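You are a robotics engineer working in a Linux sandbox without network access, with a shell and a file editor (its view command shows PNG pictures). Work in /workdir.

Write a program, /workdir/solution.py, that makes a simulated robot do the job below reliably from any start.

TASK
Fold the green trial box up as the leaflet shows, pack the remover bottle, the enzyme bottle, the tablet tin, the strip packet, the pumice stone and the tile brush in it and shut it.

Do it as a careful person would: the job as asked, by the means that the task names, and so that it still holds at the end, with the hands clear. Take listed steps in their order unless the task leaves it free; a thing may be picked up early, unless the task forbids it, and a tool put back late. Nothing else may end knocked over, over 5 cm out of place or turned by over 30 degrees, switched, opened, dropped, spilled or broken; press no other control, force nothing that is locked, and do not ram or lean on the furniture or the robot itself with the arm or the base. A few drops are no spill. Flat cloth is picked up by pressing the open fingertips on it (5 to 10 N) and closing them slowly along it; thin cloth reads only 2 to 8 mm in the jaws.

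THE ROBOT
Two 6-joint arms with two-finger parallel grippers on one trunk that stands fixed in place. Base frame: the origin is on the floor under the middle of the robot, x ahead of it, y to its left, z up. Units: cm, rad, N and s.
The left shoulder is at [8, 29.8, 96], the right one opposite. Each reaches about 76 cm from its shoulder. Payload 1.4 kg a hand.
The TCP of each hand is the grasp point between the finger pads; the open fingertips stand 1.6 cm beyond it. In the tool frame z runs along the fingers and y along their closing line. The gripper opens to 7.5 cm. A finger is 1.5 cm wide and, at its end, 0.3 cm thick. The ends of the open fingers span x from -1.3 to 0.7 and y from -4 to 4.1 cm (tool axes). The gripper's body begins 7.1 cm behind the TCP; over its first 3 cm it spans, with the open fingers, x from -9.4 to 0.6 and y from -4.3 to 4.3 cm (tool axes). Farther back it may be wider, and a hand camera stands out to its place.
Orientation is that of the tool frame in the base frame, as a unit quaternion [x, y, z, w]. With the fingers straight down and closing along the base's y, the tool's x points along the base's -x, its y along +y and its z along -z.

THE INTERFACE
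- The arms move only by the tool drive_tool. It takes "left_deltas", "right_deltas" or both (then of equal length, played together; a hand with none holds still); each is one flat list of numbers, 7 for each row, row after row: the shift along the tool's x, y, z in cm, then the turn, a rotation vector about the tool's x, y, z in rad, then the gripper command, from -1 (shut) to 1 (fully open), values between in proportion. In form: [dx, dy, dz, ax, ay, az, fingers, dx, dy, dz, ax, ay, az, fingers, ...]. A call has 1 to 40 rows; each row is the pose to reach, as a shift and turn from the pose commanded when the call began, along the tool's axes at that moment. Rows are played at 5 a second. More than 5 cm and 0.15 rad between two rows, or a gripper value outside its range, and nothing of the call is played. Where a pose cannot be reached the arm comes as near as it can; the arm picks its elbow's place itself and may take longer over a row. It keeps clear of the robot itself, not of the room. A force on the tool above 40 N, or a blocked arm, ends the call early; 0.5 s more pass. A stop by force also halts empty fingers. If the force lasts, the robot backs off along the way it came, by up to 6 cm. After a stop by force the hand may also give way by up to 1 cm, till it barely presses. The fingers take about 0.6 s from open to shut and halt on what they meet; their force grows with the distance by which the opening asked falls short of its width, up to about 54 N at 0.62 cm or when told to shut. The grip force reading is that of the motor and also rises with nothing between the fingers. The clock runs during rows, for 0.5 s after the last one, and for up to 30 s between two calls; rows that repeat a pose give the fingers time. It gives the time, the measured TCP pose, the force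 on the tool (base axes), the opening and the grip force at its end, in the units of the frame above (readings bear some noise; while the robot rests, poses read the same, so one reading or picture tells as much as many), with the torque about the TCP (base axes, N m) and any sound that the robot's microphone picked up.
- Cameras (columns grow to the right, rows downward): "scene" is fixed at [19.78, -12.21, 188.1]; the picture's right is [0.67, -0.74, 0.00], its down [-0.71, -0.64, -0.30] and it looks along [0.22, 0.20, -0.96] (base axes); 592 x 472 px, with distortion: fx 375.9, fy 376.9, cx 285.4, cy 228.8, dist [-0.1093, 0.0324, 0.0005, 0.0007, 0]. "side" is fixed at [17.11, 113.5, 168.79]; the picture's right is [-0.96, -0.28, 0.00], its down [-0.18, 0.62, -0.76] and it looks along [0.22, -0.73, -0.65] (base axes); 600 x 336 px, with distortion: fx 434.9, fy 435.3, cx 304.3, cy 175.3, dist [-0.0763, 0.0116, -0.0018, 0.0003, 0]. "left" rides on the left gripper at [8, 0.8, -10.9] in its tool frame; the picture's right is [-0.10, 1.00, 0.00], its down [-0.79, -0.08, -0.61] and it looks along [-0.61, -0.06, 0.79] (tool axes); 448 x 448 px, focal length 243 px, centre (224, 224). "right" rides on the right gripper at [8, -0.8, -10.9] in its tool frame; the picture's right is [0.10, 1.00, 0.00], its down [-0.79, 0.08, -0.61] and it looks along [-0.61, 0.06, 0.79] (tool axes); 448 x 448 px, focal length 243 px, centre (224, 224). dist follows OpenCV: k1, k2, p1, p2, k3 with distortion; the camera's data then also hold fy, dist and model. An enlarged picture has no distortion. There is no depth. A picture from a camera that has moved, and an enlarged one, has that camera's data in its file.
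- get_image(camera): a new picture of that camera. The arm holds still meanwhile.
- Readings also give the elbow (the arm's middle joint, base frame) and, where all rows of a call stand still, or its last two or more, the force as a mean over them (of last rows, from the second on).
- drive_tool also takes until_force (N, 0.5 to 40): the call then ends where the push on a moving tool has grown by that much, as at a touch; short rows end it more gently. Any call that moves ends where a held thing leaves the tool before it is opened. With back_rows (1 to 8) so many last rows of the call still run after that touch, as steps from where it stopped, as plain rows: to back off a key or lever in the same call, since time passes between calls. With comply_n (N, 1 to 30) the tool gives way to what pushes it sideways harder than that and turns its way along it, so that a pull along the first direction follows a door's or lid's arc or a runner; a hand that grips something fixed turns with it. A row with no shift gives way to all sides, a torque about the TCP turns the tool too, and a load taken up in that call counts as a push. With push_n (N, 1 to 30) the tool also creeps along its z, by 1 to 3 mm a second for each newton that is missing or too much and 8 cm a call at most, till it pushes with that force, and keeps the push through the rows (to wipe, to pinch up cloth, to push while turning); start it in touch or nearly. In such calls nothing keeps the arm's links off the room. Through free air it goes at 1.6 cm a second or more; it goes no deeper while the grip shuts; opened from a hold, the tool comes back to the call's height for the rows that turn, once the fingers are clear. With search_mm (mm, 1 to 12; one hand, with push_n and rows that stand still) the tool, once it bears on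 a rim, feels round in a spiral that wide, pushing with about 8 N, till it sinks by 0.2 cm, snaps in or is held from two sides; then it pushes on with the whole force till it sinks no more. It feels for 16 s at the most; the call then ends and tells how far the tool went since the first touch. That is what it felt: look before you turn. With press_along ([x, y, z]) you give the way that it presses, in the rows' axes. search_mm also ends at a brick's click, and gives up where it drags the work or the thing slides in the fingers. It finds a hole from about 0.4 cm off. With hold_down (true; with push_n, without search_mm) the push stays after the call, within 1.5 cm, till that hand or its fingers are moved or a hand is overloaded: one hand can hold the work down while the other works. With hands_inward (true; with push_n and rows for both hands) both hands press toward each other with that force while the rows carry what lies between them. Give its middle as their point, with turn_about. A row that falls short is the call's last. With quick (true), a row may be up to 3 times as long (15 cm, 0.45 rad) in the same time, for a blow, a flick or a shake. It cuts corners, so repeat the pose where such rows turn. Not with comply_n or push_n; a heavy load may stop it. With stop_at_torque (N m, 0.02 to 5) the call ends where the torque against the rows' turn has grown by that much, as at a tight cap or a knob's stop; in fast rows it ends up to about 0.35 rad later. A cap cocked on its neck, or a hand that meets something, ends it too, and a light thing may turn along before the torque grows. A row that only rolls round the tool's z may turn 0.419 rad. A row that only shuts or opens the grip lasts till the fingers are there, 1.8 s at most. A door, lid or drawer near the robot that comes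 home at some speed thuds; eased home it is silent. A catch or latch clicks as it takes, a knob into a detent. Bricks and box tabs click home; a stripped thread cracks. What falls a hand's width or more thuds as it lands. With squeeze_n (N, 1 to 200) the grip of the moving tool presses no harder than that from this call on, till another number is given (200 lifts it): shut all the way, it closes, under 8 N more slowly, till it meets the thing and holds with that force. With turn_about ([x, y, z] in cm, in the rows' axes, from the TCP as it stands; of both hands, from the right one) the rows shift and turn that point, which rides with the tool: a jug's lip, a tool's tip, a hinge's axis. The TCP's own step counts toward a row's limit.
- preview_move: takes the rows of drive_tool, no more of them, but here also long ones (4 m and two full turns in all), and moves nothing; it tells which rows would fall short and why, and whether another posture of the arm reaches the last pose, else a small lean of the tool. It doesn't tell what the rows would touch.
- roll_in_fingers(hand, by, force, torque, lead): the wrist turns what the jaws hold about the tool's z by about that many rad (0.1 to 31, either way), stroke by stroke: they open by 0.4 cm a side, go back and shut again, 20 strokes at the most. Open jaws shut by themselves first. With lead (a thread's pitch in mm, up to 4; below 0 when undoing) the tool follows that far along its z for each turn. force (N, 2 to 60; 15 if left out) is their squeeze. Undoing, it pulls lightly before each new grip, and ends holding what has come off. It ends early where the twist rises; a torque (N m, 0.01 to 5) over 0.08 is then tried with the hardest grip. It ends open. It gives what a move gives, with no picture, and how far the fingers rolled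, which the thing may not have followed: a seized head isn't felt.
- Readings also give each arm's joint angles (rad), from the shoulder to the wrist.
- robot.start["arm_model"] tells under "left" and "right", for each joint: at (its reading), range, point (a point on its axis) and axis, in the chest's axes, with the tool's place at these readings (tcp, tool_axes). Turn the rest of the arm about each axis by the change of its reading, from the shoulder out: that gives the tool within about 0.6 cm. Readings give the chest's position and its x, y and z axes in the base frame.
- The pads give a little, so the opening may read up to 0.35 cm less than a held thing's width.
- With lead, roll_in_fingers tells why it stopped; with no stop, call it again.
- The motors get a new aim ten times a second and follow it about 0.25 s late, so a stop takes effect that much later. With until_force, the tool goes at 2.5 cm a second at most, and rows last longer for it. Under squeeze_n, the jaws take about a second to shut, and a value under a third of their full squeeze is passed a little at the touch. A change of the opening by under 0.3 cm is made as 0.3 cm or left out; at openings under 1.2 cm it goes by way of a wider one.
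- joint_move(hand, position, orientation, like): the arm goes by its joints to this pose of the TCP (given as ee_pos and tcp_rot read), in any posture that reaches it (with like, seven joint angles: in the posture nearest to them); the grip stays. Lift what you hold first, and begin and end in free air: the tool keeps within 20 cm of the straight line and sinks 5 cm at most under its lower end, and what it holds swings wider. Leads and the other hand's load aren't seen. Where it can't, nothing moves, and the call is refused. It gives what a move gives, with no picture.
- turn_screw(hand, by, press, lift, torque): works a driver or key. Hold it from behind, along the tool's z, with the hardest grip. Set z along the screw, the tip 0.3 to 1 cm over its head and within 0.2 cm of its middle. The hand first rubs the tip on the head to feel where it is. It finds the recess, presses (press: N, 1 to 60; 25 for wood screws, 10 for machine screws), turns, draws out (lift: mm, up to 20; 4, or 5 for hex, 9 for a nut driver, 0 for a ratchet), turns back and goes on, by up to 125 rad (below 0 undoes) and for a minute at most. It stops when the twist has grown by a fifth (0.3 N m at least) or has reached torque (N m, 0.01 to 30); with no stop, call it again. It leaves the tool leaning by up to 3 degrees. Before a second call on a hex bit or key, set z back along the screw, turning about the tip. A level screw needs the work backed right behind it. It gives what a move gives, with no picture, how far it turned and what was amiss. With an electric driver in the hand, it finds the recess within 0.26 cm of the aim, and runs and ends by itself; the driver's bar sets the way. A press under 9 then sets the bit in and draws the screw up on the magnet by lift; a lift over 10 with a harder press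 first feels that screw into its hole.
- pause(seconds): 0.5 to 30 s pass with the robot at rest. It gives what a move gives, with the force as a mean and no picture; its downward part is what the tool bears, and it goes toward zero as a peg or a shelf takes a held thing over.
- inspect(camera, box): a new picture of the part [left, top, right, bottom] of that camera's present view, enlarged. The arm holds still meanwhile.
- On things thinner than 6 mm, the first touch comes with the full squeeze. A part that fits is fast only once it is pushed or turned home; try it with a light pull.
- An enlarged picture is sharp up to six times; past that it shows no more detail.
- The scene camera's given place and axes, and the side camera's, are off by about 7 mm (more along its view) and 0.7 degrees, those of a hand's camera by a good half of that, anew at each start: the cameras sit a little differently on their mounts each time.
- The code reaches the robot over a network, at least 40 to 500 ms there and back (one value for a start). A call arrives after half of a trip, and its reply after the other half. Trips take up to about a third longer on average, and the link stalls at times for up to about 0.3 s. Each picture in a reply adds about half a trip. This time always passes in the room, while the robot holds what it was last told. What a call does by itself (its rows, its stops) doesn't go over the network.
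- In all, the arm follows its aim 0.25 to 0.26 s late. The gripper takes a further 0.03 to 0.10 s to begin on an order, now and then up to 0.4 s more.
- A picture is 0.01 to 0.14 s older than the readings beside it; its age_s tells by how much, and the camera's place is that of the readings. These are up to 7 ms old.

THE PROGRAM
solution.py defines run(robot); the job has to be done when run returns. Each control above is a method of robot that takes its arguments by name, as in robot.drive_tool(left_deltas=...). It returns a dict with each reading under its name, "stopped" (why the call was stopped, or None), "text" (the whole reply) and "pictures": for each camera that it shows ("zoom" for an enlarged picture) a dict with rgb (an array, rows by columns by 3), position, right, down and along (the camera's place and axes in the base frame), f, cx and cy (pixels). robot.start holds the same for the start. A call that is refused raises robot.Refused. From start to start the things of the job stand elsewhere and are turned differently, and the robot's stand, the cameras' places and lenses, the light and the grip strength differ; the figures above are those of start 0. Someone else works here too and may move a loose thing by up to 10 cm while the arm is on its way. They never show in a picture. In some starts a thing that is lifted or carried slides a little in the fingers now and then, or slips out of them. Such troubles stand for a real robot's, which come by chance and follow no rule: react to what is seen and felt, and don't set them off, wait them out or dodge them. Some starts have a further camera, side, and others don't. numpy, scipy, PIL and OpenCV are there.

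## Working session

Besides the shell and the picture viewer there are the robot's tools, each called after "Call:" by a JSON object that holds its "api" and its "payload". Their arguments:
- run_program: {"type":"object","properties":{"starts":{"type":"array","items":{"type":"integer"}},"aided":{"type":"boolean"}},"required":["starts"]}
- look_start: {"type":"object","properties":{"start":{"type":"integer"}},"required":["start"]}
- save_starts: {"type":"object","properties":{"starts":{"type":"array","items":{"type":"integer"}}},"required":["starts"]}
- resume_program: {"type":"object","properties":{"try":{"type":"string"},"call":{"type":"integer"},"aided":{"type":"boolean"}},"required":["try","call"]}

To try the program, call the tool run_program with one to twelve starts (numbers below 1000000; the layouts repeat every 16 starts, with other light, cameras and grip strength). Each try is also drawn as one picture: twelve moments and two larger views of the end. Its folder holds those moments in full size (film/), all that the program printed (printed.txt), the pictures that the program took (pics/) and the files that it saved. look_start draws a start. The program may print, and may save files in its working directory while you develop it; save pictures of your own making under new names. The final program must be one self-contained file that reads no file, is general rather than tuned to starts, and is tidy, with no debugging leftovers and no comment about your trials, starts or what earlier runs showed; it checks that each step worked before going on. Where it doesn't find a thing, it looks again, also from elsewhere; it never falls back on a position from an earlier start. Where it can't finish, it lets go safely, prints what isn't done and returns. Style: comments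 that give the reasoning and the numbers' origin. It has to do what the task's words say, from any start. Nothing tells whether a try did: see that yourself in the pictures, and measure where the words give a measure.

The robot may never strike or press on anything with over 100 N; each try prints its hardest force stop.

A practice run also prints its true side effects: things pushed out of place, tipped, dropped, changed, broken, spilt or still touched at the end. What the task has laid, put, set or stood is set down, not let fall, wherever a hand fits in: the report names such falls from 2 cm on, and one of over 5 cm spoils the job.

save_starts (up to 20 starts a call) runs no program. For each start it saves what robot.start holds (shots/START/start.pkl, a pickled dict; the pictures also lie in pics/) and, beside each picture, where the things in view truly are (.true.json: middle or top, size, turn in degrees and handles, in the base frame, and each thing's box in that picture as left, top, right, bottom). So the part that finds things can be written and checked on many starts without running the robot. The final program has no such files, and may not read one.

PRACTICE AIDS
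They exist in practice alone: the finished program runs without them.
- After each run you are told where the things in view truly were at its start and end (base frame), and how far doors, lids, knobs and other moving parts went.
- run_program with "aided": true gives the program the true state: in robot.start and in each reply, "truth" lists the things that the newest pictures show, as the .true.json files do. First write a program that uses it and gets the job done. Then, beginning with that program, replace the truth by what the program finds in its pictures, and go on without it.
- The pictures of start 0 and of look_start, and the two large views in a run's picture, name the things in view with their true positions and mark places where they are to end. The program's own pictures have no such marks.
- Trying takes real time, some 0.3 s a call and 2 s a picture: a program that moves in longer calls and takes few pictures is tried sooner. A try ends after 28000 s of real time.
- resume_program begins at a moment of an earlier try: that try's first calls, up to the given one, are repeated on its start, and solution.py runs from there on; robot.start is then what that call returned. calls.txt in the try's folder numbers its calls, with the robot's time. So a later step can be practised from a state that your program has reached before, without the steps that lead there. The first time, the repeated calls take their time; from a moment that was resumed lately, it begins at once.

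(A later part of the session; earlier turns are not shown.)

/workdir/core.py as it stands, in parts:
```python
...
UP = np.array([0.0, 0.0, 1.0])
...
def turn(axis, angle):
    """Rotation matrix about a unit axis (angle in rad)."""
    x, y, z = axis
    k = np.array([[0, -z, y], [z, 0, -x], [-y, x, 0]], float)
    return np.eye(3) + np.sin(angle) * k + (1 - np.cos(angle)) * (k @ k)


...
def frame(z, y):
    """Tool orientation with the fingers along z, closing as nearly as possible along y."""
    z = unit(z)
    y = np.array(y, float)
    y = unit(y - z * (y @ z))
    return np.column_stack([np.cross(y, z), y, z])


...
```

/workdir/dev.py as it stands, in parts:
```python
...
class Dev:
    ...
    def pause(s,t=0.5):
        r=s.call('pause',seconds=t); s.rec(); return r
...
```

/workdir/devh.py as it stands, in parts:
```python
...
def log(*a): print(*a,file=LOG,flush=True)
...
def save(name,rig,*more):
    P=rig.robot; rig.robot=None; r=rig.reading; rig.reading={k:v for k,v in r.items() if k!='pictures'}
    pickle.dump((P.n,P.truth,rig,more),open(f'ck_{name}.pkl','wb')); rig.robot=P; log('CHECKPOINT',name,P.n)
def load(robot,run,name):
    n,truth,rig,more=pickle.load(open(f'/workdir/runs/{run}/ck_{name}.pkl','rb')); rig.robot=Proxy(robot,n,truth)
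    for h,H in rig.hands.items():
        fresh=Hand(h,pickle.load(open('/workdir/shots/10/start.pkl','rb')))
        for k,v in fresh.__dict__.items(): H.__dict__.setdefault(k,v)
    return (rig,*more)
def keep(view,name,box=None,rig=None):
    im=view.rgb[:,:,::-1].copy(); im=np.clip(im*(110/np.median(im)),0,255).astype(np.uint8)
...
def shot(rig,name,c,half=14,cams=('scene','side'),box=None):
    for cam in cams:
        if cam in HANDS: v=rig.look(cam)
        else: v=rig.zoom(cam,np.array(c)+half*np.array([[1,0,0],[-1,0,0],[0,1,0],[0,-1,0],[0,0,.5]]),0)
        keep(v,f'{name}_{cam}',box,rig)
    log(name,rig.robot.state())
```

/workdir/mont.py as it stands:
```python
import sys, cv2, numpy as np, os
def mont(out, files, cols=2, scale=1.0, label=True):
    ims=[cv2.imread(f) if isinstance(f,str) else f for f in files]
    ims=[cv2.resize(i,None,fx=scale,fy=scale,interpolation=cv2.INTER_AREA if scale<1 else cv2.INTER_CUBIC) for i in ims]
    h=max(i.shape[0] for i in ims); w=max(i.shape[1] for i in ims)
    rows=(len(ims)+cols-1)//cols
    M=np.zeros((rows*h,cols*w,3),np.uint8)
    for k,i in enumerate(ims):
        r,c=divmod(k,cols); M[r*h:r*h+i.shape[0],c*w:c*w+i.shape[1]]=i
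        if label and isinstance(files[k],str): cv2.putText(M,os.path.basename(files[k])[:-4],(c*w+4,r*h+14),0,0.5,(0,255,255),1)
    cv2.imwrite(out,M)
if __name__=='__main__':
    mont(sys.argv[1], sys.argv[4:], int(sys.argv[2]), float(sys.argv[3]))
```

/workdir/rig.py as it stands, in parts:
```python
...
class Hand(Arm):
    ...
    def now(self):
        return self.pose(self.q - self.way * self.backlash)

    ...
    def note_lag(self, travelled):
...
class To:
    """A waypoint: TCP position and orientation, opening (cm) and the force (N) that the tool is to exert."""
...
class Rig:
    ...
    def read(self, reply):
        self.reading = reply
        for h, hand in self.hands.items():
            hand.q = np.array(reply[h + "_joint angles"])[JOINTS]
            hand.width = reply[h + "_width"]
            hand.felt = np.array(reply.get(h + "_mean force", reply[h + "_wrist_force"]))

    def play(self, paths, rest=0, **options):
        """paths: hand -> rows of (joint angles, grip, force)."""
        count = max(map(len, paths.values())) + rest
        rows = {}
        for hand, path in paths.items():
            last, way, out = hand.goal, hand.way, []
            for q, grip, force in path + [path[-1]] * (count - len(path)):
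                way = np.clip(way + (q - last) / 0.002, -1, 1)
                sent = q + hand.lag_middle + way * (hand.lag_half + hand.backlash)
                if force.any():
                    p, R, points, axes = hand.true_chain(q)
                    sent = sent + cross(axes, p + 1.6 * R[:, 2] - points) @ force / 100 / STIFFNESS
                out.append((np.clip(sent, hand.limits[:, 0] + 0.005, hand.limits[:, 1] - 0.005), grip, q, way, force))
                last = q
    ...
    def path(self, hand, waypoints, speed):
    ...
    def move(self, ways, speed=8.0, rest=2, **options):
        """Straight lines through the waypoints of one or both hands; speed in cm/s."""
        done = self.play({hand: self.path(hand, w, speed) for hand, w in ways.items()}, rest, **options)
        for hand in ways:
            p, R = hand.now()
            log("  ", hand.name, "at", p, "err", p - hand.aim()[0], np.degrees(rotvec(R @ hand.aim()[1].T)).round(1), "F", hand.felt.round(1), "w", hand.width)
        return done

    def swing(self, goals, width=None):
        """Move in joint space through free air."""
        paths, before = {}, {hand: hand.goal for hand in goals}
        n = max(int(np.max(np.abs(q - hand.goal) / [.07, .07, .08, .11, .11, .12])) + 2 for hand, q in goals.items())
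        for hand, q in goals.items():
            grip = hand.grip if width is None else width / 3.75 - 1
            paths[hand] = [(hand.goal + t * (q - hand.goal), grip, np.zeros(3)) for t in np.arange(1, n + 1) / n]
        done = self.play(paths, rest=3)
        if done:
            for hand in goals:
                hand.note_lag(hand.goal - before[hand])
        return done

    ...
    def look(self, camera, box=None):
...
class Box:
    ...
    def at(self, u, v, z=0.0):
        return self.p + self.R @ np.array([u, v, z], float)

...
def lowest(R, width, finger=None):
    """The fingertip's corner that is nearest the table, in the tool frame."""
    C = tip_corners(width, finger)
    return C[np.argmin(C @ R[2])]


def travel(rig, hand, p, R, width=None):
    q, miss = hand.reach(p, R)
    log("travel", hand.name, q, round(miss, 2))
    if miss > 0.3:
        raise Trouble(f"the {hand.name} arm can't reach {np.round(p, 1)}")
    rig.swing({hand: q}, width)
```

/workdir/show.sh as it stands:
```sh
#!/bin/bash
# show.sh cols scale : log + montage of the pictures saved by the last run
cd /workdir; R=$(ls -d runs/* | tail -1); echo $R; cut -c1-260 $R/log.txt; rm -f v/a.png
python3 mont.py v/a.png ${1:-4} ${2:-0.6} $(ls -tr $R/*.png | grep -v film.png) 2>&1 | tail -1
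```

```bash
cd /workdir && ./show.sh 5 0.5
```

```text
runs/013_start10
travel left [ 0.75  0.24  2.12  0.2   1.16 -0.52] 0.01
   left at [32.14  1.16 75.33] err [-0.61  0.51 -0.6 ] [ 1.   1.1 -0. ] F [ 0.6  1.  16.6] w 0.0
travel right [ 0.3   1.02  1.    1.21  0.98 -1.17] 0.0
   right at [ 48.19 -10.6   76.68] err [-0.22  0.31 -0.2 ] [ 0.1 -0.1  0.5] F [-0.8 -0.   0.8] w 7.5
h0 -0.1927269733394752
   right at [ 47.43 -10.53  76.19] err [-0.07  0.33 -0.49] [ 0.5 -0.6  0.6] F [8.5 0.7 0.8] w 7.5
   right at [ 47.47 -10.52  76.54] err [ 0.04  0.33 -1.06] [ 0.5 -0.5  0.6] F [ 6.9  0.  -2. ] w 7.5
a10 [63] TRUE far=3 box [35.3, -3.2, 74.1] -3.0 tilt 0
   right at [ 47.34 -10.56  76.96] err [ 0.14  0.28 -1.52] [ 0.5 -0.5  0.6] F [ 9.8  0.1 -2.4] w 7.5
a20 [65] TRUE far=8 box [35.3, -3.2, 74.1] -3.0 tilt 0
   right at [ 43.03 -11.06  78.55] err [-3.52 -0.26 -1.14] [-2.2  8.8  0.1] F [ 2.2  0.5 -0.7] w 7.5
a35 [67] TRUE  box [35.2, -3.2, 74.1] -4.0 tilt 0
   right at [ 43.87 -10.78  79.71] err [-1.77 -0.03 -0.99] [-0.8  4.5  0. ] F [ 2.8  0.4 -0.4] w 7.5
a50 [69] TRUE  box [35.2, -3.2, 74.1] -4.0 tilt 0
CHECKPOINT up 69
   right at [ 44.69 -10.53  78.53] err [-0.41  0.18 -0.86] [0.2 1.1 0. ] F [ 2.9  0.6 -0.7] w 7.5
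e13_70 [71] TRUE  box [35.2, -3.2, 74.1] -4.0 tilt 0
   right at [ 43.28 -10.52  78.76] err [-0.33  0.1  -0.62] [ 0.3  0.9 -0.2] F [ 2.4  0.4 -0.4] w 7.5
e11.5_72 [73] TRUE  box [35.2, -3.2, 74.1] -4.0 tilt 0
   right at [ 42.07 -10.46  78.84] err [-0.34  0.1  -0.54] [ 0.3  0.8 -0.2] F [ 2.2  0.1 -0.3] w 7.5
e10.3_74 [75] TRUE  box [35.2, -3.2, 74.1] -4.0 tilt 0
   right at [ 46.14 -10.64  79.95] err [0.03 0.14 0.57] [ 0.7 -0.4  0.1] F [-2.8 -0.3  0.3] w 7.5
e14_76 [77] TRUE  box [35.2, -3.2, 74.1] -4.0 tilt 0
   right at [ 40.96 -10.42  78.9 ] err [-0.15  0.06 -0.48] [-0.   0.9  0.1] F [ 2.2  0.4 -0.5] w 7.5
e9_78 [79] TRUE  box [35.2, -3.2, 74.1] -4.0 tilt 0
   right at [ 46.14 -10.79  79.9 ] err [ 0.03 -0.01  0.53] [ 0.2 -0.6  0.1] F [-2.6 -0.4  0.2] w 7.5
e14_80 [81] TRUE  box [35.2, -3.2, 74.1] -4.0 tilt 0
```

View /workdir/v/a.png

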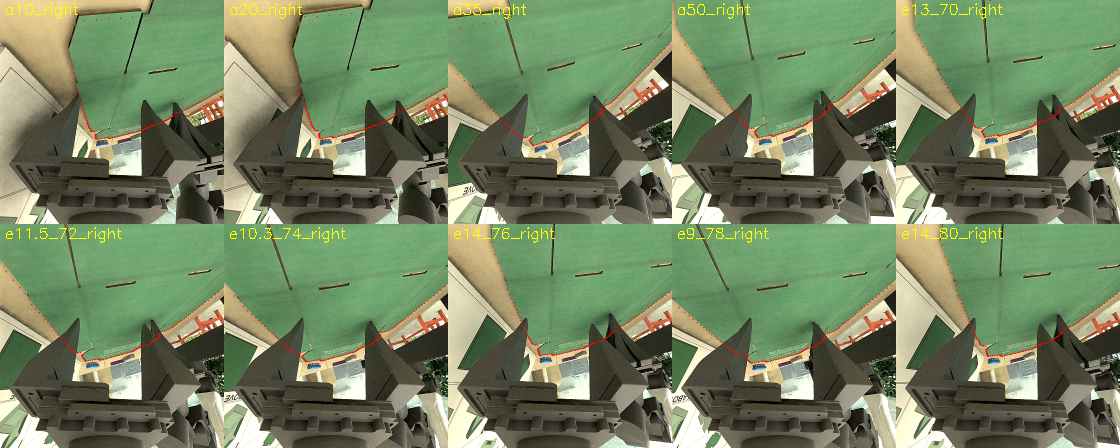

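```bash
cd /workdir && cat > solution.py <<'E'
import sys; sys.path.insert(0,'/workdir')
from devh import *
def run(robot):
    rig,box=load(robot,'009_start10','cal'); L,Rh=rig.left,rig.right; B=box.R
    n=-B[:,0]; v=-7; F=6
    lean,slant=np.radians([18,30])
    z=turn(B[:,1],lean)@turn(B[:,0],slant)@-UP; y=turn(B[:,1],lean)@n
    R=frame(z,y); lo=lowest(R,7.5,-1); w=7.5
    P=lambda u,v,h: box.at(u,v,h)-R@lo
    log('mid',Rh.lag_middle*1000,'half',Rh.lag_half*1000)
    travel(rig,Rh,P(14,v,4),R,w)
    def lg(t): log(t,'q',Rh.q,'way',Rh.way,'lag',((Rh.sent-Rh.q)*1000).round(),'err',((Rh.q-Rh.goal)*1000).round())
    lg('travel')
    for sp in (2,8):
      for u,vv,h in ((11,-7,4),(8,-7,4),(11,-7,4),(14,-7,4),(14,-7,6),(14,-7,8),(14,-7,6),(14,-7,4),(14,-3,4),(14,-7,4)):
        rig.play({Rh:rig.path(Rh,[To(P(u,vv,h))],sp)},2); lg(f'{sp} {u},{vv},{h}')
E
```

```text
(no output)
```

Call:
{"api": "resume_program", "payload": {"try": "009_start10", "call": 56, "aided": true}}

```text
start 10: the program ran to its end; ended at 163 s after 21 calls; force stops 0; side effects: none; picture: runs/014_start10/film.png
truly, at the start (base frame, cm): green trial box middle [35.3, -3.2, 74.1], turned -3.0 degrees; remover bottle middle [20.6, -25.1, 75.1], turned 98.0 degrees; green trial box inside top [35.3, -3.0, 74.3], turned -3.0 degrees; enzyme bottle middle [29.5, -32.4, 75.1], turned 48.0 degrees; tablet tin middle [58.4, -28.1, 75.1], turned 80.0 degrees; strip packet middle [35.9, 50.6, 75.0], turned 174.0 degrees; pumice stone middle [30.2, 43.3, 75.1], turned 57.0 degrees; tile brush middle [49.2, 33.8, 75.1], turned 117.0 degrees; green trial box front wall middle [34.6, -15.0, 74.1], turned to -0.0 degrees (shut 90.0, open 0.0); green trial box wall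 top middle [34.4, -18.0, 74.1], turned to -0.0 degrees (shut 90.0, open 0.0); green trial box left front ear middle [21.8, -14.1, 74.1], turned to -0.0 degrees (shut 90.0, open 0.0); green trial box inner wall middle [34.3, -20.9, 74.1], turned to -0.0 degrees (shut 90.0, open 0.0); green trial box left side middle [22.5, -2.4, 74.1], turned to 0.0 degrees (shut 90.0, open 0.0); green trial box right front ear middle [47.4, -15.6, 74.1], turned to -0.0 degrees (shut 90.0, open 0.0); green trial box right side middle [48.1, -3.9, 74.1], turned to 0.0 degrees (shut 90.0, open 0.0); green trial box back wall middle [36.0, 8.6, 74.1], turned to -0.0 degrees (shut 90.0, open 0.0)
truly, at the end (base frame, cm): green trial box middle [35.3, -3.2, 74.1], turned -3.0 degrees; remover bottle middle [20.6, -25.1, 75.1], turned 98.0 degrees; green trial box inside top [35.3, -3.0, 74.3], turned -3.0 degrees; enzyme bottle middle [29.5, -32.4, 75.1], turned 48.0 degrees; tablet tin middle [58.4, -28.1, 75.1], turned 80.0 degrees; strip packet middle [35.9, 50.6, 75.0], turned 174.0 degrees; pumice stone middle [30.2, 43.3, 75.1], turned 57.0 degrees; tile brush middle [49.2, 33.8, 75.1], turned 117.0 degrees; green trial box right front ear middle [47.4, -15.6, 74.1], turned to -0.0 degrees (shut 90.0, open 0.0); green trial box right side middle [48.1, -3.9, 74.1], turned to 0.0 degrees (shut 90.0, open 0.0); green trial box front wall middle [34.6, -15.0, 74.1], turned to -0.0 degrees (shut 90.0, open 0.0); green trial box wall top middle [34.4, -18.0, 74.1], turned to -0.0 degrees (shut 90.0, open 0.0); green trial box inner wall middle [34.3, -20.9, 74.1], turned to -0.0 degrees (shut 90.0, open 0.0); green trial box right back ear middle [48.7, 7.8, 74.1], turned to 0.0 degrees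 (shut 90.0, open 0.0); leaflet middle [62.3, 3.6, 87.3], turned -89.0 degrees; green trial box back wall middle [36.0, 8.6, 74.1], turned to -0.0 degrees (shut 90.0, open 0.0)
truly, parts that move: green trial box front wall turns from 90 (shut) to 0 (open) degrees: -0 at the start, -0 to -0 on the way, -0 at the end; green trial box wall top turns from 90 (shut) to 0 (open) degrees: -0 at the start, -0 to -0 on the way, -0 at the end; green trial box left front ear turns from 90 (shut) to 0 (open) degrees: -0 at the start, -0 to -0 on the way, -0 at the end; green trial box inner wall turns from 90 (shut) to 0 (open) degrees: -0 at the start, -0 to -0 on the way, -0 at the end; green trial box left side turns from 90 (shut) to 0 (open) degrees: 0 at the start, 0 to 0 on the way, 0 at the end; green trial box right front ear turns from 90 (shut) to 0 (open) degrees: -0 at the start, -0 to -0 on the way, -0 at the end; green trial box right side turns from 90 (shut) to 0 (open) degrees: 0 at the start, 0 to 0 on the way, 0 at the end; green trial box back wall turns from 90 (shut) to 0 (open) degrees: -0 at the start, -0 to -0 on the way, -0 at the end
```

```bash
cd /workdir && ./show.sh 5 0.5
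```

```text
runs/014_start10
mid [-0.67 -1.87 -2.    2.63 -1.62 -0.93] half [ 5.7  15.65 18.61 15.97 14.73 14.67]
travel right [ 0.32  0.91  1.2   1.1   0.98 -1.15] 0.0
travel q [ 0.33  0.9   1.19  1.09  0.98 -1.16] way [ 1.  1. -1. -1. -1. -1.] lag [  1.  19.  -9.  -6. -17. -11.] err [  7.  -4. -12.  -8.  -2.  -6.]
2 11,-7,4 q [ 0.35  0.81  1.42  0.98  0.97 -1.12] way [ 1. -1.  1. -1. -1.  1.] lag [  5. -33.  13.  -7. -17.  15.] err [ 3. 14.  4. -7. -1.  0.]
2 8,-7,4 q [ 0.37  0.7   1.61  0.88  0.97 -1.09] way [ 1. -1.  1. -1. -1.  1.] lag [  5. -27.  14. -10. -20.  14.] err [ 3.  9.  3. -4.  1.  1.]
2 11,-7,4 q [ 0.34  0.78  1.42  0.99  0.97 -1.13] way [-1.    1.   -1.    1.    0.11 -1.  ] lag [ -7.  25. -20.  10.   1. -13.] err [-3. -8. -1.  9. -1. -5.]
2 14,-7,4 q [ 0.31  0.89  1.22  1.1   0.98 -1.15] way [-1.  1. -1.  1.  1. -1.] lag [ -6.  34. -36.  21.  17. -16.] err [ -4. -18.  15.  -1.  -2.  -1.]
2 14,-7,6 q [ 0.31  0.89  1.16  1.17  0.98 -1.16] way [-0.99 -1.   -1.    1.    1.   -0.97] lag [ -6. -23. -15.   6.  14. -13.] err [-4.  5. -6. 13.  1. -4.]
2 14,-7,8 q [ 0.31  0.88  1.12  1.23  0.98 -1.16] way [-0.99 -1.   -1.    1.    1.   -0.95] lag [ -6. -35. -18.   9.  14. -11.] err [-4. 16. -3. 10.  1. -6.]
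2 14,-7,6 q [ 0.31  0.88  1.17  1.15  0.98 -1.16] way [-1.    1.    1.   -1.    1.   -0.98] lag [ -6.  18.  12.  -9.  10. -13.] err [-4. -1.  6. -6.  5. -4.]
2 14,-7,4 q [ 0.31  0.9   1.21  1.09  0.98 -1.16] way [-0.99  1.    1.   -1.    1.   -0.99] lag [ -6.  27.  13.  -9.  10. -13.] err [ -4. -11.   4.  -5.   5.  -4.]
2 14,-3,4 q [ 0.4   0.95  1.09  1.08  0.97 -1.06] way [ 1.    1.   -1.   -0.53 -1.    1.  ] lag [  8.  24. -16.   7. -14.  17.] err [  0.  -8.  -5. -13.  -5.  -2.]
2 14,-7,4 q [ 0.32  0.92  1.22  1.1   0.98 -1.15] way [-1. -1.  1.  1.  1. -1.] lag [-11. -27.   2.  18.  10. -18.] err [ 1.  8. 16.  2.  5.  1.]
8 11,-7,4 q [ 0.35  0.8   1.43  0.97  0.98 -1.12] way [ 1.   -1.    1.   -1.   -0.19  1.  ] lag [  4. -24.   3.  -5. -11.  15.] err [  4.   6.  14. -10.   6.   0.]
8 8,-7,4 q [ 0.37  0.69  1.61  0.88  0.97 -1.09] way [ 1. -1.  1. -1. -1.  1.] lag [  5. -25.   6.  -7. -18.  15.] err [ 3.  6. 11. -7. -1.  0.]
8 11,-7,4 q [ 0.34  0.78  1.43  0.98  0.97 -1.13] way [-1.   1.  -1.   1.   0.1 -1. ] lag [ -2.  27. -30.  19.   1. -11.] err [ -8. -10.   9.   1.  -1.  -6.]
8 14,-7,4 q [ 0.31  0.9   1.21  1.1   0.98 -1.16] way [-1.  1. -1.  1.  1. -1.] lag [ -3.  29. -27.  15.  12. -13.] err [ -7. -13.   5.   4.   3.  -4.]
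8 14,-7,6 q [ 0.31  0.89  1.16  1.17  0.98 -1.16] way [-1. -1. -1.  1.  1. -1.] lag [ -3. -30.  -9.   6.  10. -13.] err [ -7.  12. -12.  13.   5.  -4.]
8 14,-7,8 q [ 0.31  0.88  1.11  1.24  0.98 -1.16] way [-1. -1. -1.  1.  1. -1.] lag [ -3. -37.  -9.   7.  10. -13.] err [ -7.  18. -12.  12.   5.  -4.]
8 14,-7,6 q [ 0.31  0.89  1.16  1.16  0.98 -1.16] way [-1.    1.    1.   -1.    1.   -0.99] lag [ -3.  14.  26. -16.  10. -11.] err [-7.  3. -9.  1.  5. -6.]
8 14,-7,4 q [ 0.31  0.9   1.2   1.09  0.98 -1.16] way [-1.    1.    1.   -1.    1.   -0.99] lag [ -3.  20.  16.  -9.  10. -11.] err [-7. -4.  1. -5.  5. -6.]
8 14,-3,4 q [ 0.4   0.95  1.1   1.09  0.97 -1.06] way [ 1.    1.   -1.   -0.53 -1.    1.  ] lag [  3.  26. -23.   2. -16.  17.] err [ 5. -9.  2. -9. -3. -2.]
8 14,-7,4 q [ 0.31  0.92  1.21  1.1   0.98 -1.15] way [-1. -1.  1.  1.  1. -1.] lag [ -4. -27.  10.  17.  12. -14.] err [-6.  8.  7.  2.  3. -3.]
ValueError: max() iterable argument is empty
```

```bash
cd /workdir && python3 - <<'E'
s=open('rig.py').read()
s=s.replace("""        if done:
            for hand in goals:
                hand.note_lag(hand.goal - before[hand])
        return done""","""        return done""")
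s=s.replace("paths, before = {}, {hand: hand.goal for hand in goals}","paths = {}")
open('rig.py','w').write(s)
s=open('devh.py').read()
s=s.replace("H.__dict__.setdefault(k,v)\n","H.__dict__.setdefault(k,v)\n        if run=='009_start10': H.lag_middle=np.array([0,-2,-3,1,-1,0])/1000; H.lag_half=np.array([5.5,27,16,10,13,13])/1000\n")
s+='''
def hush():
    import rig as r; r.log=lambda *a: log(*a) if a and a[0]=='STOP' else None
def ang(rig,*names,cam='right'):
    rig.look(cam); T=rig.robot.truth
    return [T[n]['now'] if n in T and T[n]['seen']==rig.robot.n else None for n in names]
'''
open('devh.py','w').write(s)
E
cat > solution.py <<'E'
import sys; sys.path.insert(0,'/workdir')
from devh import *
def run(robot):
    rig,box=load(robot,'009_start10','cal'); L,Rh=rig.left,rig.right; B=box.R; hush()
    RH=B@frame([0.15,-0.75,-1],[1,0.3,0]); lo=lowest(RH,0)
    travel(rig,L,box.at(-3,-1,10)-RH@lo,RH,0)
    rig.move({L:[To(box.at(-3,-1,1)-RH@lo),To(box.at(-3,-1,0.25)-RH@lo,rows=4),To(force=[0,0,-22],rows=3)]})
    n=-B[:,0]; v=-7.5; w=7.5
    for lean,slant,F in [(18,30,12),(18,30,4),(8,30,8),(25,38,8),(12,10,8),(12,0,8)]:
      try:
        log('variant',lean,slant,F)
        lean,slant=np.radians([lean,slant])
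        z=turn(B[:,1],lean)@turn(B[:,0],slant)@-UP; y=turn(B[:,1],lean)@n
        R=frame(z,y); lo=lowest(R,7.5,-1)
        P=lambda u,h: box.at(u,v,h)-R@lo
        tip=lambda: B.T@(Rh.now()[0]+Rh.now()[1]@lo-box.p)
        travel(rig,Rh,P(16.3,4),R,w)
        rig.move({Rh:[To(P(16.3,1)),To(P(16.3,-.4),rows=4),To(force=[0,0,-3],rows=2)]})
        h0=tip()[2]; log(' down',tip(),Rh.felt)
        rig.move({Rh:[To(P(15.4,h0),rows=5),To(force=n*F-UP*3,rows=3)]}); log(' push',tip(),Rh.felt)
        u0=tip()[0]; best=0
        for h in np.arange(0,3.1,.4):
            rig.move({Rh:[To(P(15.4,h0+h),force=n*F,rows=2)]},rest=1)
            a=ang(rig,'far')[0]; log('  ',round(h,1),tip(),Rh.felt,a); best=max(best,a)
            if a>28 or (tip()[0]<u0-1.2 and a<2): break
        if a>15: break
        rig.move({Rh:[To(P(15,4),force=n*0,rows=5)]})
      except Trouble as e: log(e)
    else: return
    rig.move({Rh:[To(P(14,2),force=n*0,rows=5)]})
    save('up',rig,box,R,lo,h0)
    for u in (13,12,11,10.3,15,9,15,8,15):
        rig.move({Rh:[To(P(u,2))]},speed=4)
        log(u,tip(),Rh.felt,((Rh.q-Rh.goal)*1000).round(),ang(rig,'far'))
E
```

```text
(no output)
```

Call:
{"api": "resume_program", "payload": {"try": "009_start10", "call": 56, "aided": true}}

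```text
start 10: the program ran to its end; ended at 170 s after 40 calls; force stops 0; side effects: trial box is still touched; picture: runs/015_start10/film.png
truly, at the start (base frame, cm): green trial box middle [35.3, -3.2, 74.1], turned -3.0 degrees; remover bottle middle [20.6, -25.1, 75.1], turned 98.0 degrees; green trial box inside top [35.3, -3.0, 74.3], turned -3.0 degrees; enzyme bottle middle [29.5, -32.4, 75.1], turned 48.0 degrees; tablet tin middle [58.4, -28.1, 75.1], turned 80.0 degrees; strip packet middle [35.9, 50.6, 75.0], turned 174.0 degrees; pumice stone middle [30.2, 43.3, 75.1], turned 57.0 degrees; tile brush middle [49.2, 33.8, 75.1], turned 117.0 degrees; green trial box front wall middle [34.6, -15.0, 74.1], turned to -0.0 degrees (shut 90.0, open 0.0); green trial box wall top middle [34.4, -18.0, 74.1], turned to -0.0 degrees (shut 90.0, open 0.0); green trial box left front ear middle [21.8, -14.1, 74.1], turned to -0.0 degrees (shut 90.0, open 0.0); green trial box inner wall middle [34.3, -20.9, 74.1], turned to -0.0 degrees (shut 90.0, open 0.0); green trial box left side middle [22.5, -2.4, 74.1], turned to 0.0 degrees (shut 90.0, open 0.0); green trial box right front ear middle [47.4, -15.6, 74.1], turned to -0.0 degrees (shut 90.0, open 0.0); green trial box right side middle [48.1, -3.9, 74.1], turned to 0.0 degrees (shut 90.0, open 0.0); green trial box back wall middle [36.0, 8.6, 74.1], turned to -0.0 degrees (shut 90.0, open 0.0)
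truly, at the end (base frame, cm): green trial box middle [35.2, -3.2, 74.1], turned -4.0 degrees; remover bottle middle [20.6, -25.1, 75.1], turned 98.0 degrees; green trial box inside top [35.3, -3.0, 74.3], turned -4.0 degrees; enzyme bottle middle [29.5, -32.4, 75.1], turned 48.0 degrees; tablet tin middle [58.4, -28.1, 75.1], turned 80.0 degrees; strip packet middle [35.9, 50.6, 75.0], turned 174.0 degrees; pumice stone middle [30.2, 43.3, 75.1], turned 57.0 degrees; tile brush middle [49.2, 33.8, 75.1], turned 117.0 degrees; green trial box right front ear middle [47.3, -15.7, 74.4], turned to -0.0 degrees (shut 90.0, open 0.0); green trial box left side middle [22.5, -2.4, 74.1], turned to 0.1 degrees (shut 90.0, open 0.0); green trial box right side middle [48.0, -4.0, 74.4], turned to 6.5 degrees (shut 90.0, open 0.0); green trial box front wall middle [34.5, -15.0, 74.1], turned to 0.0 degrees (shut 90.0, open 0.0); green trial box back wall middle [36.0, 8.6, 74.1], turned to 0.0 degrees (shut 90.0, open 0.0); green trial box left front ear middle [21.7, -14.1, 74.2], turned to 0.0 degrees (shut 90.0, open 0.0); green trial box wall top middle [34.3, -18.0, 74.2], turned to -0.0 degrees (shut 90.0, open 0.0); green trial box left back ear middle [23.2, 9.3, 74.2], turned to 0.1 degrees (shut 90.0, open 0.0)
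truly, parts that move: green trial box front wall turns from 90 (shut) to 0 (open) degrees: -0 at the start, -0 to -0 on the way, 0 at the end; green trial box wall top turns from 90 (shut) to 0 (open) degrees: -0 at the start, -0 to -0 on the way, -0 at the end; green trial box left front ear turns from 90 (shut) to 0 (open) degrees: -0 at the start, -0 to -0 on the way, 0 at the end; green trial box inner wall turns from 90 (shut) to 0 (open) degrees: -0 at the start, -0 to -0 on the way, -0 at the end; green trial box left side turns from 90 (shut) to 0 (open) degrees: 0 at the start, 0 to 0.1 on the way, 0.1 at the end; green trial box right front ear turns from 90 (shut) to 0 (open) degrees: -0 at the start, -0 to -0 on the way, -0 at the end; green trial box right side turns from 90 (shut) to 0 (open) degrees: 0 at the start, 0 to 24.9 on the way, 6.5 at the end; green trial box back wall turns from 90 (shut) to 0 (open) degrees: -0 at the start, -0 to -0 on the way, 0 at the end
```

```bash
cd /workdir && ./show.sh 5 0.5
```

```text
runs/015_start10
variant 18 30 12
 down [15.93 -7.31 -0.71] [-1.2  -0.84  4.99]
 push [15.12 -7.07 -0.68] [12.74  0.74  1.21]
   0.0 [15.11 -7.03 -0.67] [11.  -1.3 -1.8] 0.0
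   0.4 [15.15 -7.02 -0.26] [10.5 -0.1 -1.2] 4.2
   0.8 [15.07 -7.05  0.02] [ 9.5 -0.9 -1.6] 7.8
   1.2 [15.13 -7.03  0.16] [10.1 -0.8 -3.2] 8.0
   1.6 [15.09 -7.04  0.32] [11.1 -0.7 -3.1] 10.0
   2.0 [15.   -7.08  0.56] [10.8 -0.5 -2.3] 12.7
   2.4 [14.91 -7.11  0.96] [10.8 -0.1 -2. ] 17.5
   2.8 [14.65 -7.11  1.56] [ 9.9  0.2 -1.7] 24.9
CHECKPOINT up 78
13 [12.64 -6.75  2.03] [ 2.76  0.5  -0.28] [ 11.   5.  -7.   3. -29.  13.] [6.5]
12 [11.75 -6.91  2.07] [ 2.54  0.14 -0.79] [  7.   4.  -5.   3. -28.   4.] [6.5]
11 [10.88 -7.04  2.09] [ 2.01  0.58 -0.28] [  3.   3.  -6.   2. -27.   1.] [6.5]
10.3 [10.17 -7.11  1.98] [ 2.06  0.58 -0.52] [  2.   6.  -6.   3. -27.   0.] [6.5]
15 [14.87 -7.5   1.92] [-2.65 -0.46  0.02] [-2. -0.  5. -2.  1.  4.] [6.5]
9 [ 9.06 -7.52  1.92] [ 2.29  0.55 -0.72] [ 4.  3. -4. -0.  2.  6.] [6.5]
15 [14.87 -7.39  2.03] [-2.83 -0.31  0.28] [ -0.  -7.  14. -10.   1.   2.] [6.5]
8 [ 7.89 -7.43  1.98] [ 1.9   0.02 -0.72] [ 8. -5.  8. -8.  3.  8.] [6.5]
15 [14.97 -7.4   2.04] [-2.98 -0.45  0.1 ] [-0. -4.  7. -7.  3.  4.] [6.5]
ValueError: max() iterable argument is empty
```

```bash
cd /workdir
python3 - <<'E'
s=open('rig.py').read()
s=s.replace("last, way, out = hand.goal, hand.way, []","last, way, out = hand.q - hand.way * hand.backlash, hand.way, []")
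open('rig.py','w').write(s)
E
cat > solution.py <<'E'
import sys; sys.path.insert(0,'/workdir')
from devh import *
def run(robot):
    rig,box=load(robot,'009_start10','cal'); L,Rh=rig.left,rig.right; B=box.R; hush()
    RH=B@frame([0.15,-0.75,-1],[1,0.3,0]); lo=lowest(RH,0)
    travel(rig,L,box.at(-3,-1,10)-RH@lo,RH,0)
    rig.move({L:[To(box.at(-3,-1,1)-RH@lo),To(box.at(-3,-1,0.25)-RH@lo,rows=4),To(force=[0,0,-22],rows=3)]})
    n=-B[:,0]; v=-7.5; w=7.5; F=12
    lean,slant=np.radians([18,30])
    z=turn(B[:,1],lean)@turn(B[:,0],slant)@-UP; y=turn(B[:,1],lean)@n
    R=frame(z,y); lo=lowest(R,7.5,-1); h0=0
    P=lambda u,h: box.at(u,v,h+h0)-R@lo
    tip=lambda: B.T@(Rh.now()[0]+Rh.now()[1]@lo-box.p)-h0*UP
    def lg(t): log(t,tip(),Rh.felt,((Rh.q-Rh.goal)*1000).round(),ang(rig,'far'))
    travel(rig,Rh,P(16.3,4),R,w)
    rig.move({Rh:[To(P(16.3,1)),To(P(16.3,-.4),rows=4),To(force=[0,0,-3],rows=2)]})
    h0=tip()[2]; log(h0)
    rig.move({Rh:[To(P(15.3,0),rows=5),To(force=n*F-UP*3,rows=3)]}); lg('push')
    def arc(a,F,T,r=5.15,rows=3):
        a=np.radians(a); rad=-n*np.cos(a)+UP*np.sin(a); tan=n*np.sin(a)+UP*np.cos(a)
        return To(P(10.15+r*np.cos(a),r*np.sin(a)),force=-rad*F+tan*T,rows=rows)
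    for a in (10,20,30,40,50):
        rig.move({Rh:[arc(a,F,min(a/18,1)*4)]}); lg(a)
    rig.move({Rh:[arc(45,8,2),To(P(15,3),force=n*0,rows=5),To(P(15.5,2.5))]}); lg('off')
    save('up',rig,box,R,lo,h0)
    rig.move({Rh:[To(P(15,1.2))]}); lg('low')
    for u,h in ((13.5,1.6),(12.5,2.4),(11.5,3.2),(10.3,3.8),(13,3.8),(9,3.8),(13,3.8),(8,3.6),(13,3.6)):
        rig.move({Rh:[To(P(u,h))]},speed=4); lg((u,h))
    rig.robot.pause(seconds=20); lg('wait')
    shot(rig,'end',box.at(10,0),14,['right','scene'],box)
E
```

```text
(no output)
```

Call:
{"api": "resume_program", "payload": {"try": "009_start10", "call": 56, "aided": true}}

```text
start 10: the program ran to its end; ended at 189 s after 42 calls; force stops 0; side effects: trial box is still touched; picture: runs/016_start10/film.png
truly, at the start (base frame, cm): green trial box middle [35.3, -3.2, 74.1], turned -3.0 degrees; remover bottle middle [20.6, -25.1, 75.1], turned 98.0 degrees; green trial box inside top [35.3, -3.0, 74.3], turned -3.0 degrees; enzyme bottle middle [29.5, -32.4, 75.1], turned 48.0 degrees; tablet tin middle [58.4, -28.1, 75.1], turned 80.0 degrees; strip packet middle [35.9, 50.6, 75.0], turned 174.0 degrees; pumice stone middle [30.2, 43.3, 75.1], turned 57.0 degrees; tile brush middle [49.2, 33.8, 75.1], turned 117.0 degrees; green trial box front wall middle [34.6, -15.0, 74.1], turned to -0.0 degrees (shut 90.0, open 0.0); green trial box wall top middle [34.4, -18.0, 74.1], turned to -0.0 degrees (shut 90.0, open 0.0); green trial box left front ear middle [21.8, -14.1, 74.1], turned to -0.0 degrees (shut 90.0, open 0.0); green trial box inner wall middle [34.3, -20.9, 74.1], turned to -0.0 degrees (shut 90.0, open 0.0); green trial box left side middle [22.5, -2.4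, 74.1], turned to 0.0 degrees (shut 90.0, open 0.0); green trial box right front ear middle [47.4, -15.6, 74.1], turned to -0.0 degrees (shut 90.0, open 0.0); green trial box right side middle [48.1, -3.9, 74.1], turned to 0.0 degrees (shut 90.0, open 0.0); green trial box back wall middle [36.0, 8.6, 74.1], turned to -0.0 degrees (shut 90.0, open 0.0)
truly, at the end (base frame, cm): green trial box middle [35.2, -3.2, 74.1], turned -4.0 degrees; remover bottle middle [20.6, -25.1, 75.1], turned 98.0 degrees; green trial box inside top [35.2, -3.0, 74.3], turned -4.0 degrees; enzyme bottle middle [29.5, -32.4, 75.1], turned 48.0 degrees; tablet tin middle [58.4, -28.1, 75.1], turned 80.0 degrees; strip packet middle [35.9, 50.6, 75.0], turned 174.0 degrees; pumice stone middle [30.2, 43.3, 75.1], turned 57.0 degrees; tile brush middle [49.2, 33.8, 75.1], turned 117.0 degrees; green trial box right front ear middle [47.3, -15.7, 74.5], turned to -0.0 degrees (shut 90.0, open 0.0); green trial box left side middle [22.4, -2.4, 74.2], turned to 0.1 degrees (shut 90.0, open 0.0); green trial box right side middle [48.0, -4.0, 74.5], turned to 7.9 degrees (shut 90.0, open 0.0); green trial box front wall middle [34.5, -15.0, 74.1], turned to 0.0 degrees (shut 90.0, open 0.0); green trial box back wall middle [36.0, 8.6, 74.1], turned to 0.0 degrees (shut 90.0, open 0.0); green trial box wall top middle [34.3, -18.0, 74.2], turned to -0.0 degrees (shut 90.0, open 0.0); green trial box left front ear middle [21.7, -14.1, 74.2], turned to 0.0 degrees (shut 90.0, open 0.0); green trial box left back ear middle [23.2, 9.3, 74.2], turned to 0.1 degrees (shut 90.0, open 0.0)
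truly, parts that move: green trial box front wall turns from 90 (shut) to 0 (open) degrees: -0 at the start, -0 to -0 on the way, 0 at the end; green trial box wall top turns from 90 (shut) to 0 (open) degrees: -0 at the start, -0 to -0 on the way, -0 at the end; green trial box left front ear turns from 90 (shut) to 0 (open) degrees: -0 at the start, -0 to -0 on the way, 0 at the end; green trial box inner wall turns from 90 (shut) to 0 (open) degrees: -0 at the start, -0 to -0 on the way, -0 at the end; green trial box left side turns from 90 (shut) to 0 (open) degrees: 0 at the start, 0 to 0.1 on the way, 0.1 at the end; green trial box right front ear turns from 90 (shut) to 0 (open) degrees: -0 at the start, -0 to -0 on the way, -0 at the end; green trial box right side turns from 90 (shut) to 0 (open) degrees: 0 at the start, 0 to 29.4 on the way, 7.9 at the end; green trial box back wall turns from 90 (shut) to 0 (open) degrees: -0 at the start, -0 to 0.1 on the way, 0 at the end
```

```bash
cd /workdir && ./show.sh 2 0.8
```

```text
runs/016_start10
-0.7550191458538507
push [15.04 -7.6   0.02] [13.25 -1.06  2.06] [  2. -16.  29. -17.  -4.  -1.] [-0.0]
10 [15.11 -7.55  0.75] [11.14 -1.74 -1.53] [ 2.  3. -2.  6. -3. -3.] [6.8]
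20 [14.96 -7.51  1.29] [14.65 -0.36 -2.02] [ 4.  7.  4. -8.  4. -6.] [12.6]
30 [14.81 -7.62  1.61] [15.02 -0.1  -1.41] [  1.  15.  10. -28.   5.  -7.] [17.2]
40 [14.71 -7.63  2.19] [14.33 -0.87 -0.75] [ -2.  21.   5. -38.   5. -13.] [23.0]
50 [14.36 -7.68  2.62] [12.99 -0.53  1.09] [ -1.  20.  13. -58.  17. -17.] [29.4]
off [14.83 -7.37  2.51] [-2.77 -0.45  0.36] [ 2. -4. 11. 11. -8.  2.] [9.2]
CHECKPOINT up 74
low [14.58 -7.55  1.18] [0.23 0.06 0.93] [-2. -3. 10.  5. -1. -2.] [9.0]
(13.5, 1.6) [13.32 -7.57  1.38] [ 2.37  0.51 -0.95] [ 3.  4.  1.  3.  1. -3.] [7.8]
(12.5, 2.4) [12.45 -7.49  2.29] [ 2.73  0.28 -0.5 ] [ 4.  4. -4.  4.  2. -2.] [7.8]
(11.5, 3.2) [11.51 -7.4   3.2 ] [ 2.28  0.49 -0.72] [ 5.  3. -8.  5.  0.  4.] [7.9]
(10.3, 3.8) [10.42 -7.59  3.74] [ 2.37  0.19 -0.6 ] [  1.   6. -11.   8.   1.  -4.] [7.9]
(13, 3.8) [12.99 -7.31  3.84] [-2.46 -0.01  0.02] [ 1.  4. -7.  5. -1. -2.] [7.9]
(9, 3.8) [ 9.13 -7.51  3.72] [ 1.8   0.31 -0.35] [  3.   6. -10.   5.   1.   1.] [7.9]
(13, 3.8) [12.91 -7.42  3.8 ] [-2.45 -0.43  0.19] [-1. -1.  4. -2. -1. -0.] [7.9]
(8, 3.6) [ 8.06 -7.45  3.56] [ 1.75  0.48 -0.72] [ 5.  0. -1. -3.  2.  3.] [7.9]
(13, 3.6) [12.95 -7.38  3.51] [-2.57 -0.47  0.45] [-1.  5. -3.  2. -1. -4.] [7.9]
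wait [12.95 -7.38  3.51] [-2.57 -0.47  0.45] [-1.  5. -3.  2. -1. -4.] [7.9]
end [98] TRUE far=8 box [35.2, -3.2, 74.1] -4.0 tilt 0
```

```bash
cd /workdir && cat > solution.py <<'E'
import sys; sys.path.insert(0,'/workdir')
from devh import *
def run(robot):
    rig,box,R,lo,h0=load(robot,'016_start10','up'); L,Rh=rig.left,rig.right; B=box.R; hush()
    n=-B[:,0]; v=-7.5
    P=lambda u,h: box.at(u,v,h+h0)-R@lo
    tip=lambda: B.T@(Rh.now()[0]+Rh.now()[1]@lo-box.p)-h0*UP
    def lg(t): log(t,tip(),Rh.felt,((Rh.q-Rh.goal)*1000).round(),ang(rig,'far'))
    rig.move({Rh:[To(P(16.3,2.5)),To(P(16.3,0),rows=6),To(force=-2*UP,rows=2),To(P(15.1,0),rows=4),To(force=n*6-2*UP,rows=3)]}); lg('in')
    for u,h,f,t in ((15,.5,6,2),(14.9,1,6,2),(14.5,1.7,6,1),(13.7,2.5,6,1),(12.8,3,5,0),(15.5,1.,0,0),(11.5,3.4,5,0),(15,1.5,0,0),(10.3,3.8,5,0),(14,2.5,0,0),(9,3.8,5,0),(14,3,0,0),(8,3.4,5,0),(13,3.6,0,0)):
        rig.move({Rh:[To(P(u,h),force=n*f+t*UP,rows=4)]},speed=4); lg((u,h,f))
    for k in range(2): rig.robot.pause(seconds=20); lg('wait')
    save('end',rig,box,R,lo,h0)
    shot(rig,'end',box.at(10,0),14,['right','scene'],box)
E
```

```text
(no output)
```

Call:
{"api": "resume_program", "payload": {"try": "016_start10", "call": 74, "aided": true}}

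```text
start 10: the program ran to its end; ended at 227 s after 36 calls; force stops 0; side effects: trial box is still touched; picture: runs/017_start10/film.png
truly, at the start (base frame, cm): green trial box middle [35.3, -3.2, 74.1], turned -3.0 degrees; remover bottle middle [20.6, -25.1, 75.1], turned 98.0 degrees; green trial box inside top [35.3, -3.0, 74.3], turned -3.0 degrees; enzyme bottle middle [29.5, -32.4, 75.1], turned 48.0 degrees; tablet tin middle [58.4, -28.1, 75.1], turned 80.0 degrees; strip packet middle [35.9, 50.6, 75.0], turned 174.0 degrees; pumice stone middle [30.2, 43.3, 75.1], turned 57.0 degrees; tile brush middle [49.2, 33.8, 75.1], turned 117.0 degrees; green trial box front wall middle [34.6, -15.0, 74.1], turned to -0.0 degrees (shut 90.0, open 0.0); green trial box wall top middle [34.4, -18.0, 74.1], turned to -0.0 degrees (shut 90.0, open 0.0); green trial box left front ear middle [21.8, -14.1, 74.1], turned to -0.0 degrees (shut 90.0, open 0.0); green trial box inner wall middle [34.3, -20.9, 74.1], turned to -0.0 degrees (shut 90.0, open 0.0); green trial box left side middle [22.5, -2.4, 74.1], turned to 0.0 degrees (shut 90.0, open 0.0); green trial box right front ear middle [47.4, -15.6, 74.1], turned to -0.0 degrees (shut 90.0, open 0.0); green trial box right side middle [48.1, -3.9, 74.1], turned to 0.0 degrees (shut 90.0, open 0.0); green trial box back wall middle [36.0, 8.6, 74.1], turned to -0.0 degrees (shut 90.0, open 0.0)
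truly, at the end (base frame, cm): green trial box middle [35.2, -3.2, 74.1], turned -4.0 degrees; remover bottle middle [20.6, -25.1, 75.1], turned 98.0 degrees; green trial box inside top [35.2, -3.0, 74.3], turned -4.0 degrees; enzyme bottle middle [29.5, -32.4, 75.1], turned 48.0 degrees; tablet tin middle [58.4, -28.1, 75.1], turned 80.0 degrees; strip packet middle [35.9, 50.6, 75.0], turned 174.0 degrees; pumice stone middle [30.2, 43.3, 75.1], turned 57.0 degrees; tile brush middle [49.2, 33.8, 75.1], turned 117.0 degrees; green trial box right front ear middle [45.9, -15.7, 76.5], turned to -0.0 degrees (shut 90.0, open 0.0); green trial box right side middle [46.6, -3.9, 76.5], turned to 61.0 degrees (shut 90.0, open 0.0); green trial box left side middle [22.4, -2.4, 74.2], turned to 0.1 degrees (shut 90.0, open 0.0); green trial box front wall middle [34.5, -15.0, 74.1], turned to 0.0 degrees (shut 90.0, open 0.0); green trial box back wall middle [36.0, 8.6, 74.1], turned to 0.0 degrees (shut 90.0, open 0.0); green trial box wall top middle [34.3, -18.0, 74.2], turned to -0.0 degrees (shut 90.0, open 0.0); green trial box left front ear middle [21.7, -14.1, 74.2], turned to 0.0 degrees (shut 90.0, open 0.0); green trial box left back ear middle [23.2, 9.3, 74.2], turned to 0.1 degrees (shut 90.0, open 0.0)
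truly, parts that move: green trial box front wall turns from 90 (shut) to 0 (open) degrees: -0 at the start, -0 to -0 on the way, 0 at the end; green trial box wall top turns from 90 (shut) to 0 (open) degrees: -0 at the start, -0 to -0 on the way, -0 at the end; green trial box left front ear turns from 90 (shut) to 0 (open) degrees: -0 at the start, -0 to -0 on the way, 0 at the end; green trial box inner wall turns from 90 (shut) to 0 (open) degrees: -0 at the start, -0 to -0 on the way, -0 at the end; green trial box left side turns from 90 (shut) to 0 (open) degrees: 0 at the start, 0 to 0.1 on the way, 0.1 at the end; green trial box right front ear turns from 90 (shut) to 0 (open) degrees: -0 at the start, -0 to -0 on the way, -0 at the end; green trial box right side turns from 90 (shut) to 0 (open) degrees: 0 at the start, 0 to 118.3 on the way, 61 at the end; green trial box back wall turns from 90 (shut) to 0 (open) degrees: -0 at the start, -0 to 0.1 on the way, 0 at the end
```

```bash
cd /workdir && ./show.sh 2 0.8
```

```text
runs/017_start10
in [15.   -7.52  0.11] [ 6.44 -0.48  2.74] [ 5. -6.  4.  1.  4.  3.] [9.2]
(15, 0.5, 6) [14.88 -7.49  0.57] [ 7.59 -0.25 -1.1 ] [ 4. -3. -0.  6.  1.  2.] [14.3]
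(14.9, 1, 6) [14.75 -7.44  1.11] [ 7.84  0.22 -1.32] [ 1. -4.  1.  7. -3.  1.] [19.9]
(14.5, 1.7, 6) [14.56 -7.45  1.57] [ 8.5   0.37 -1.67] [ 0.  2. -0. -5. -3.  0.] [25.0]
(13.7, 2.5, 6) [14.1  -7.6   2.41] [ 8.98 -1.19 -1.34] [ -3.   8. -13.   0.  -2.  -5.] [35.8]
(12.8, 3, 5) [13.68 -7.56  3.02] [ 8.53 -0.8  -0.59] [ -6.   6. -13. -14.  -2.  -9.] [43.9]
(15.5, 1.0, 0) [15.6  -7.41  0.98] [-2.5  -0.12  0.43] [  1.  10. -19.  12.   8.   1.] [19.5]
(11.5, 3.4, 5) [11.74 -7.66  3.52] [ 6.78 -0.72  0.73] [  0.  -8.   7. -11.   4.   6.] [67.6]
(15, 1.5, 0) [15.01 -7.42  1.53] [-2.66 -0.39  0.56] [-0. -2.  2. -4.  3.  5.] [32.3]
(10.3, 3.8, 5) [10.5  -7.57  3.58] [ 7.49 -1.18 -1.37] [  1.   2.   3. -12.   1.  -2.] [83.8]
(14, 2.5, 0) [14.11 -7.38  2.47] [-2.11 -0.76  0.04] [-1.  1.  0. -8.  2.  5.] [41.0]
(9, 3.8, 5) [ 8.96 -7.49  3.71] [ 6.57  0.08 -0.49] [ 3. -2.  7. -6. -3. -8.] [109.0]
(14, 3, 0) [13.92 -7.52  2.99] [-2.65 -0.21  0.47] [-4. -1.  4. -0.  0. -2.] [54.4]
(8, 3.4, 5) [ 8.32 -7.7   3.43] [ 7.01 -0.8  -0.92] [ -2. -10.  14. -21.   5.  -4.] [118.3]
(13, 3.6, 0) [12.91 -7.39  3.52] [-2.62 -0.42  0.15] [-1.  1.  4. -4. -2.  1.] [61.1]
wait [12.91 -7.39  3.52] [-2.62 -0.42  0.15] [-1.  1.  4. -4. -2.  1.] [61.1]
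wait [12.91 -7.39  3.52] [-2.62 -0.42  0.15] [-1.  1.  4. -4. -2.  1.] [61.0]
CHECKPOINT end 108
end [110] TRUE far=61 box [35.2, -3.2, 74.1] -4.0 tilt 0
```

```bash
cd /workdir
cat > solution.py <<'E'
import sys; sys.path.insert(0,'/workdir')
from devh import *
def run(robot):
    rig,box,R,lo,h0=load(robot,'017_start10','end'); L,Rh=rig.left,rig.right; B=box.R; hush()
    n=-B[:,0]; v=-7.5
    P=lambda u,h: box.at(u,v,h+h0)-R@lo
    tip=lambda: B.T@(Rh.now()[0]+Rh.now()[1]@lo-box.p)-h0*UP
    def lg(t): log(t,tip(),Rh.felt,((Rh.q-Rh.goal)*1000).round(),ang(rig,'far','far front ear','front'))
    def arc(a,T,r=4.0,rows=2):
        a=np.radians(a); tan=n*np.sin(a)+UP*np.cos(a)
        return To(P(10.15+r*np.cos(a),r*np.sin(a)+.25),force=tan*T,rows=rows)
    for top in (135,150,165,178):
        rig.move({Rh:[arc(a,5) for a in np.linspace(90,top,6)]},speed=5); lg(top)
        if top==178: shot(rig,'flat',box.at(10,0),14,['right','scene'],box)
        rig.move({Rh:[arc(a,0) for a in np.linspace(top-10,60,6)]},speed=6); lg('back')
    save('end',rig,box,R,lo,h0)
    shot(rig,'end',box.at(10,0),14,['right','scene'],box)
E
```

```text
(no output)
```

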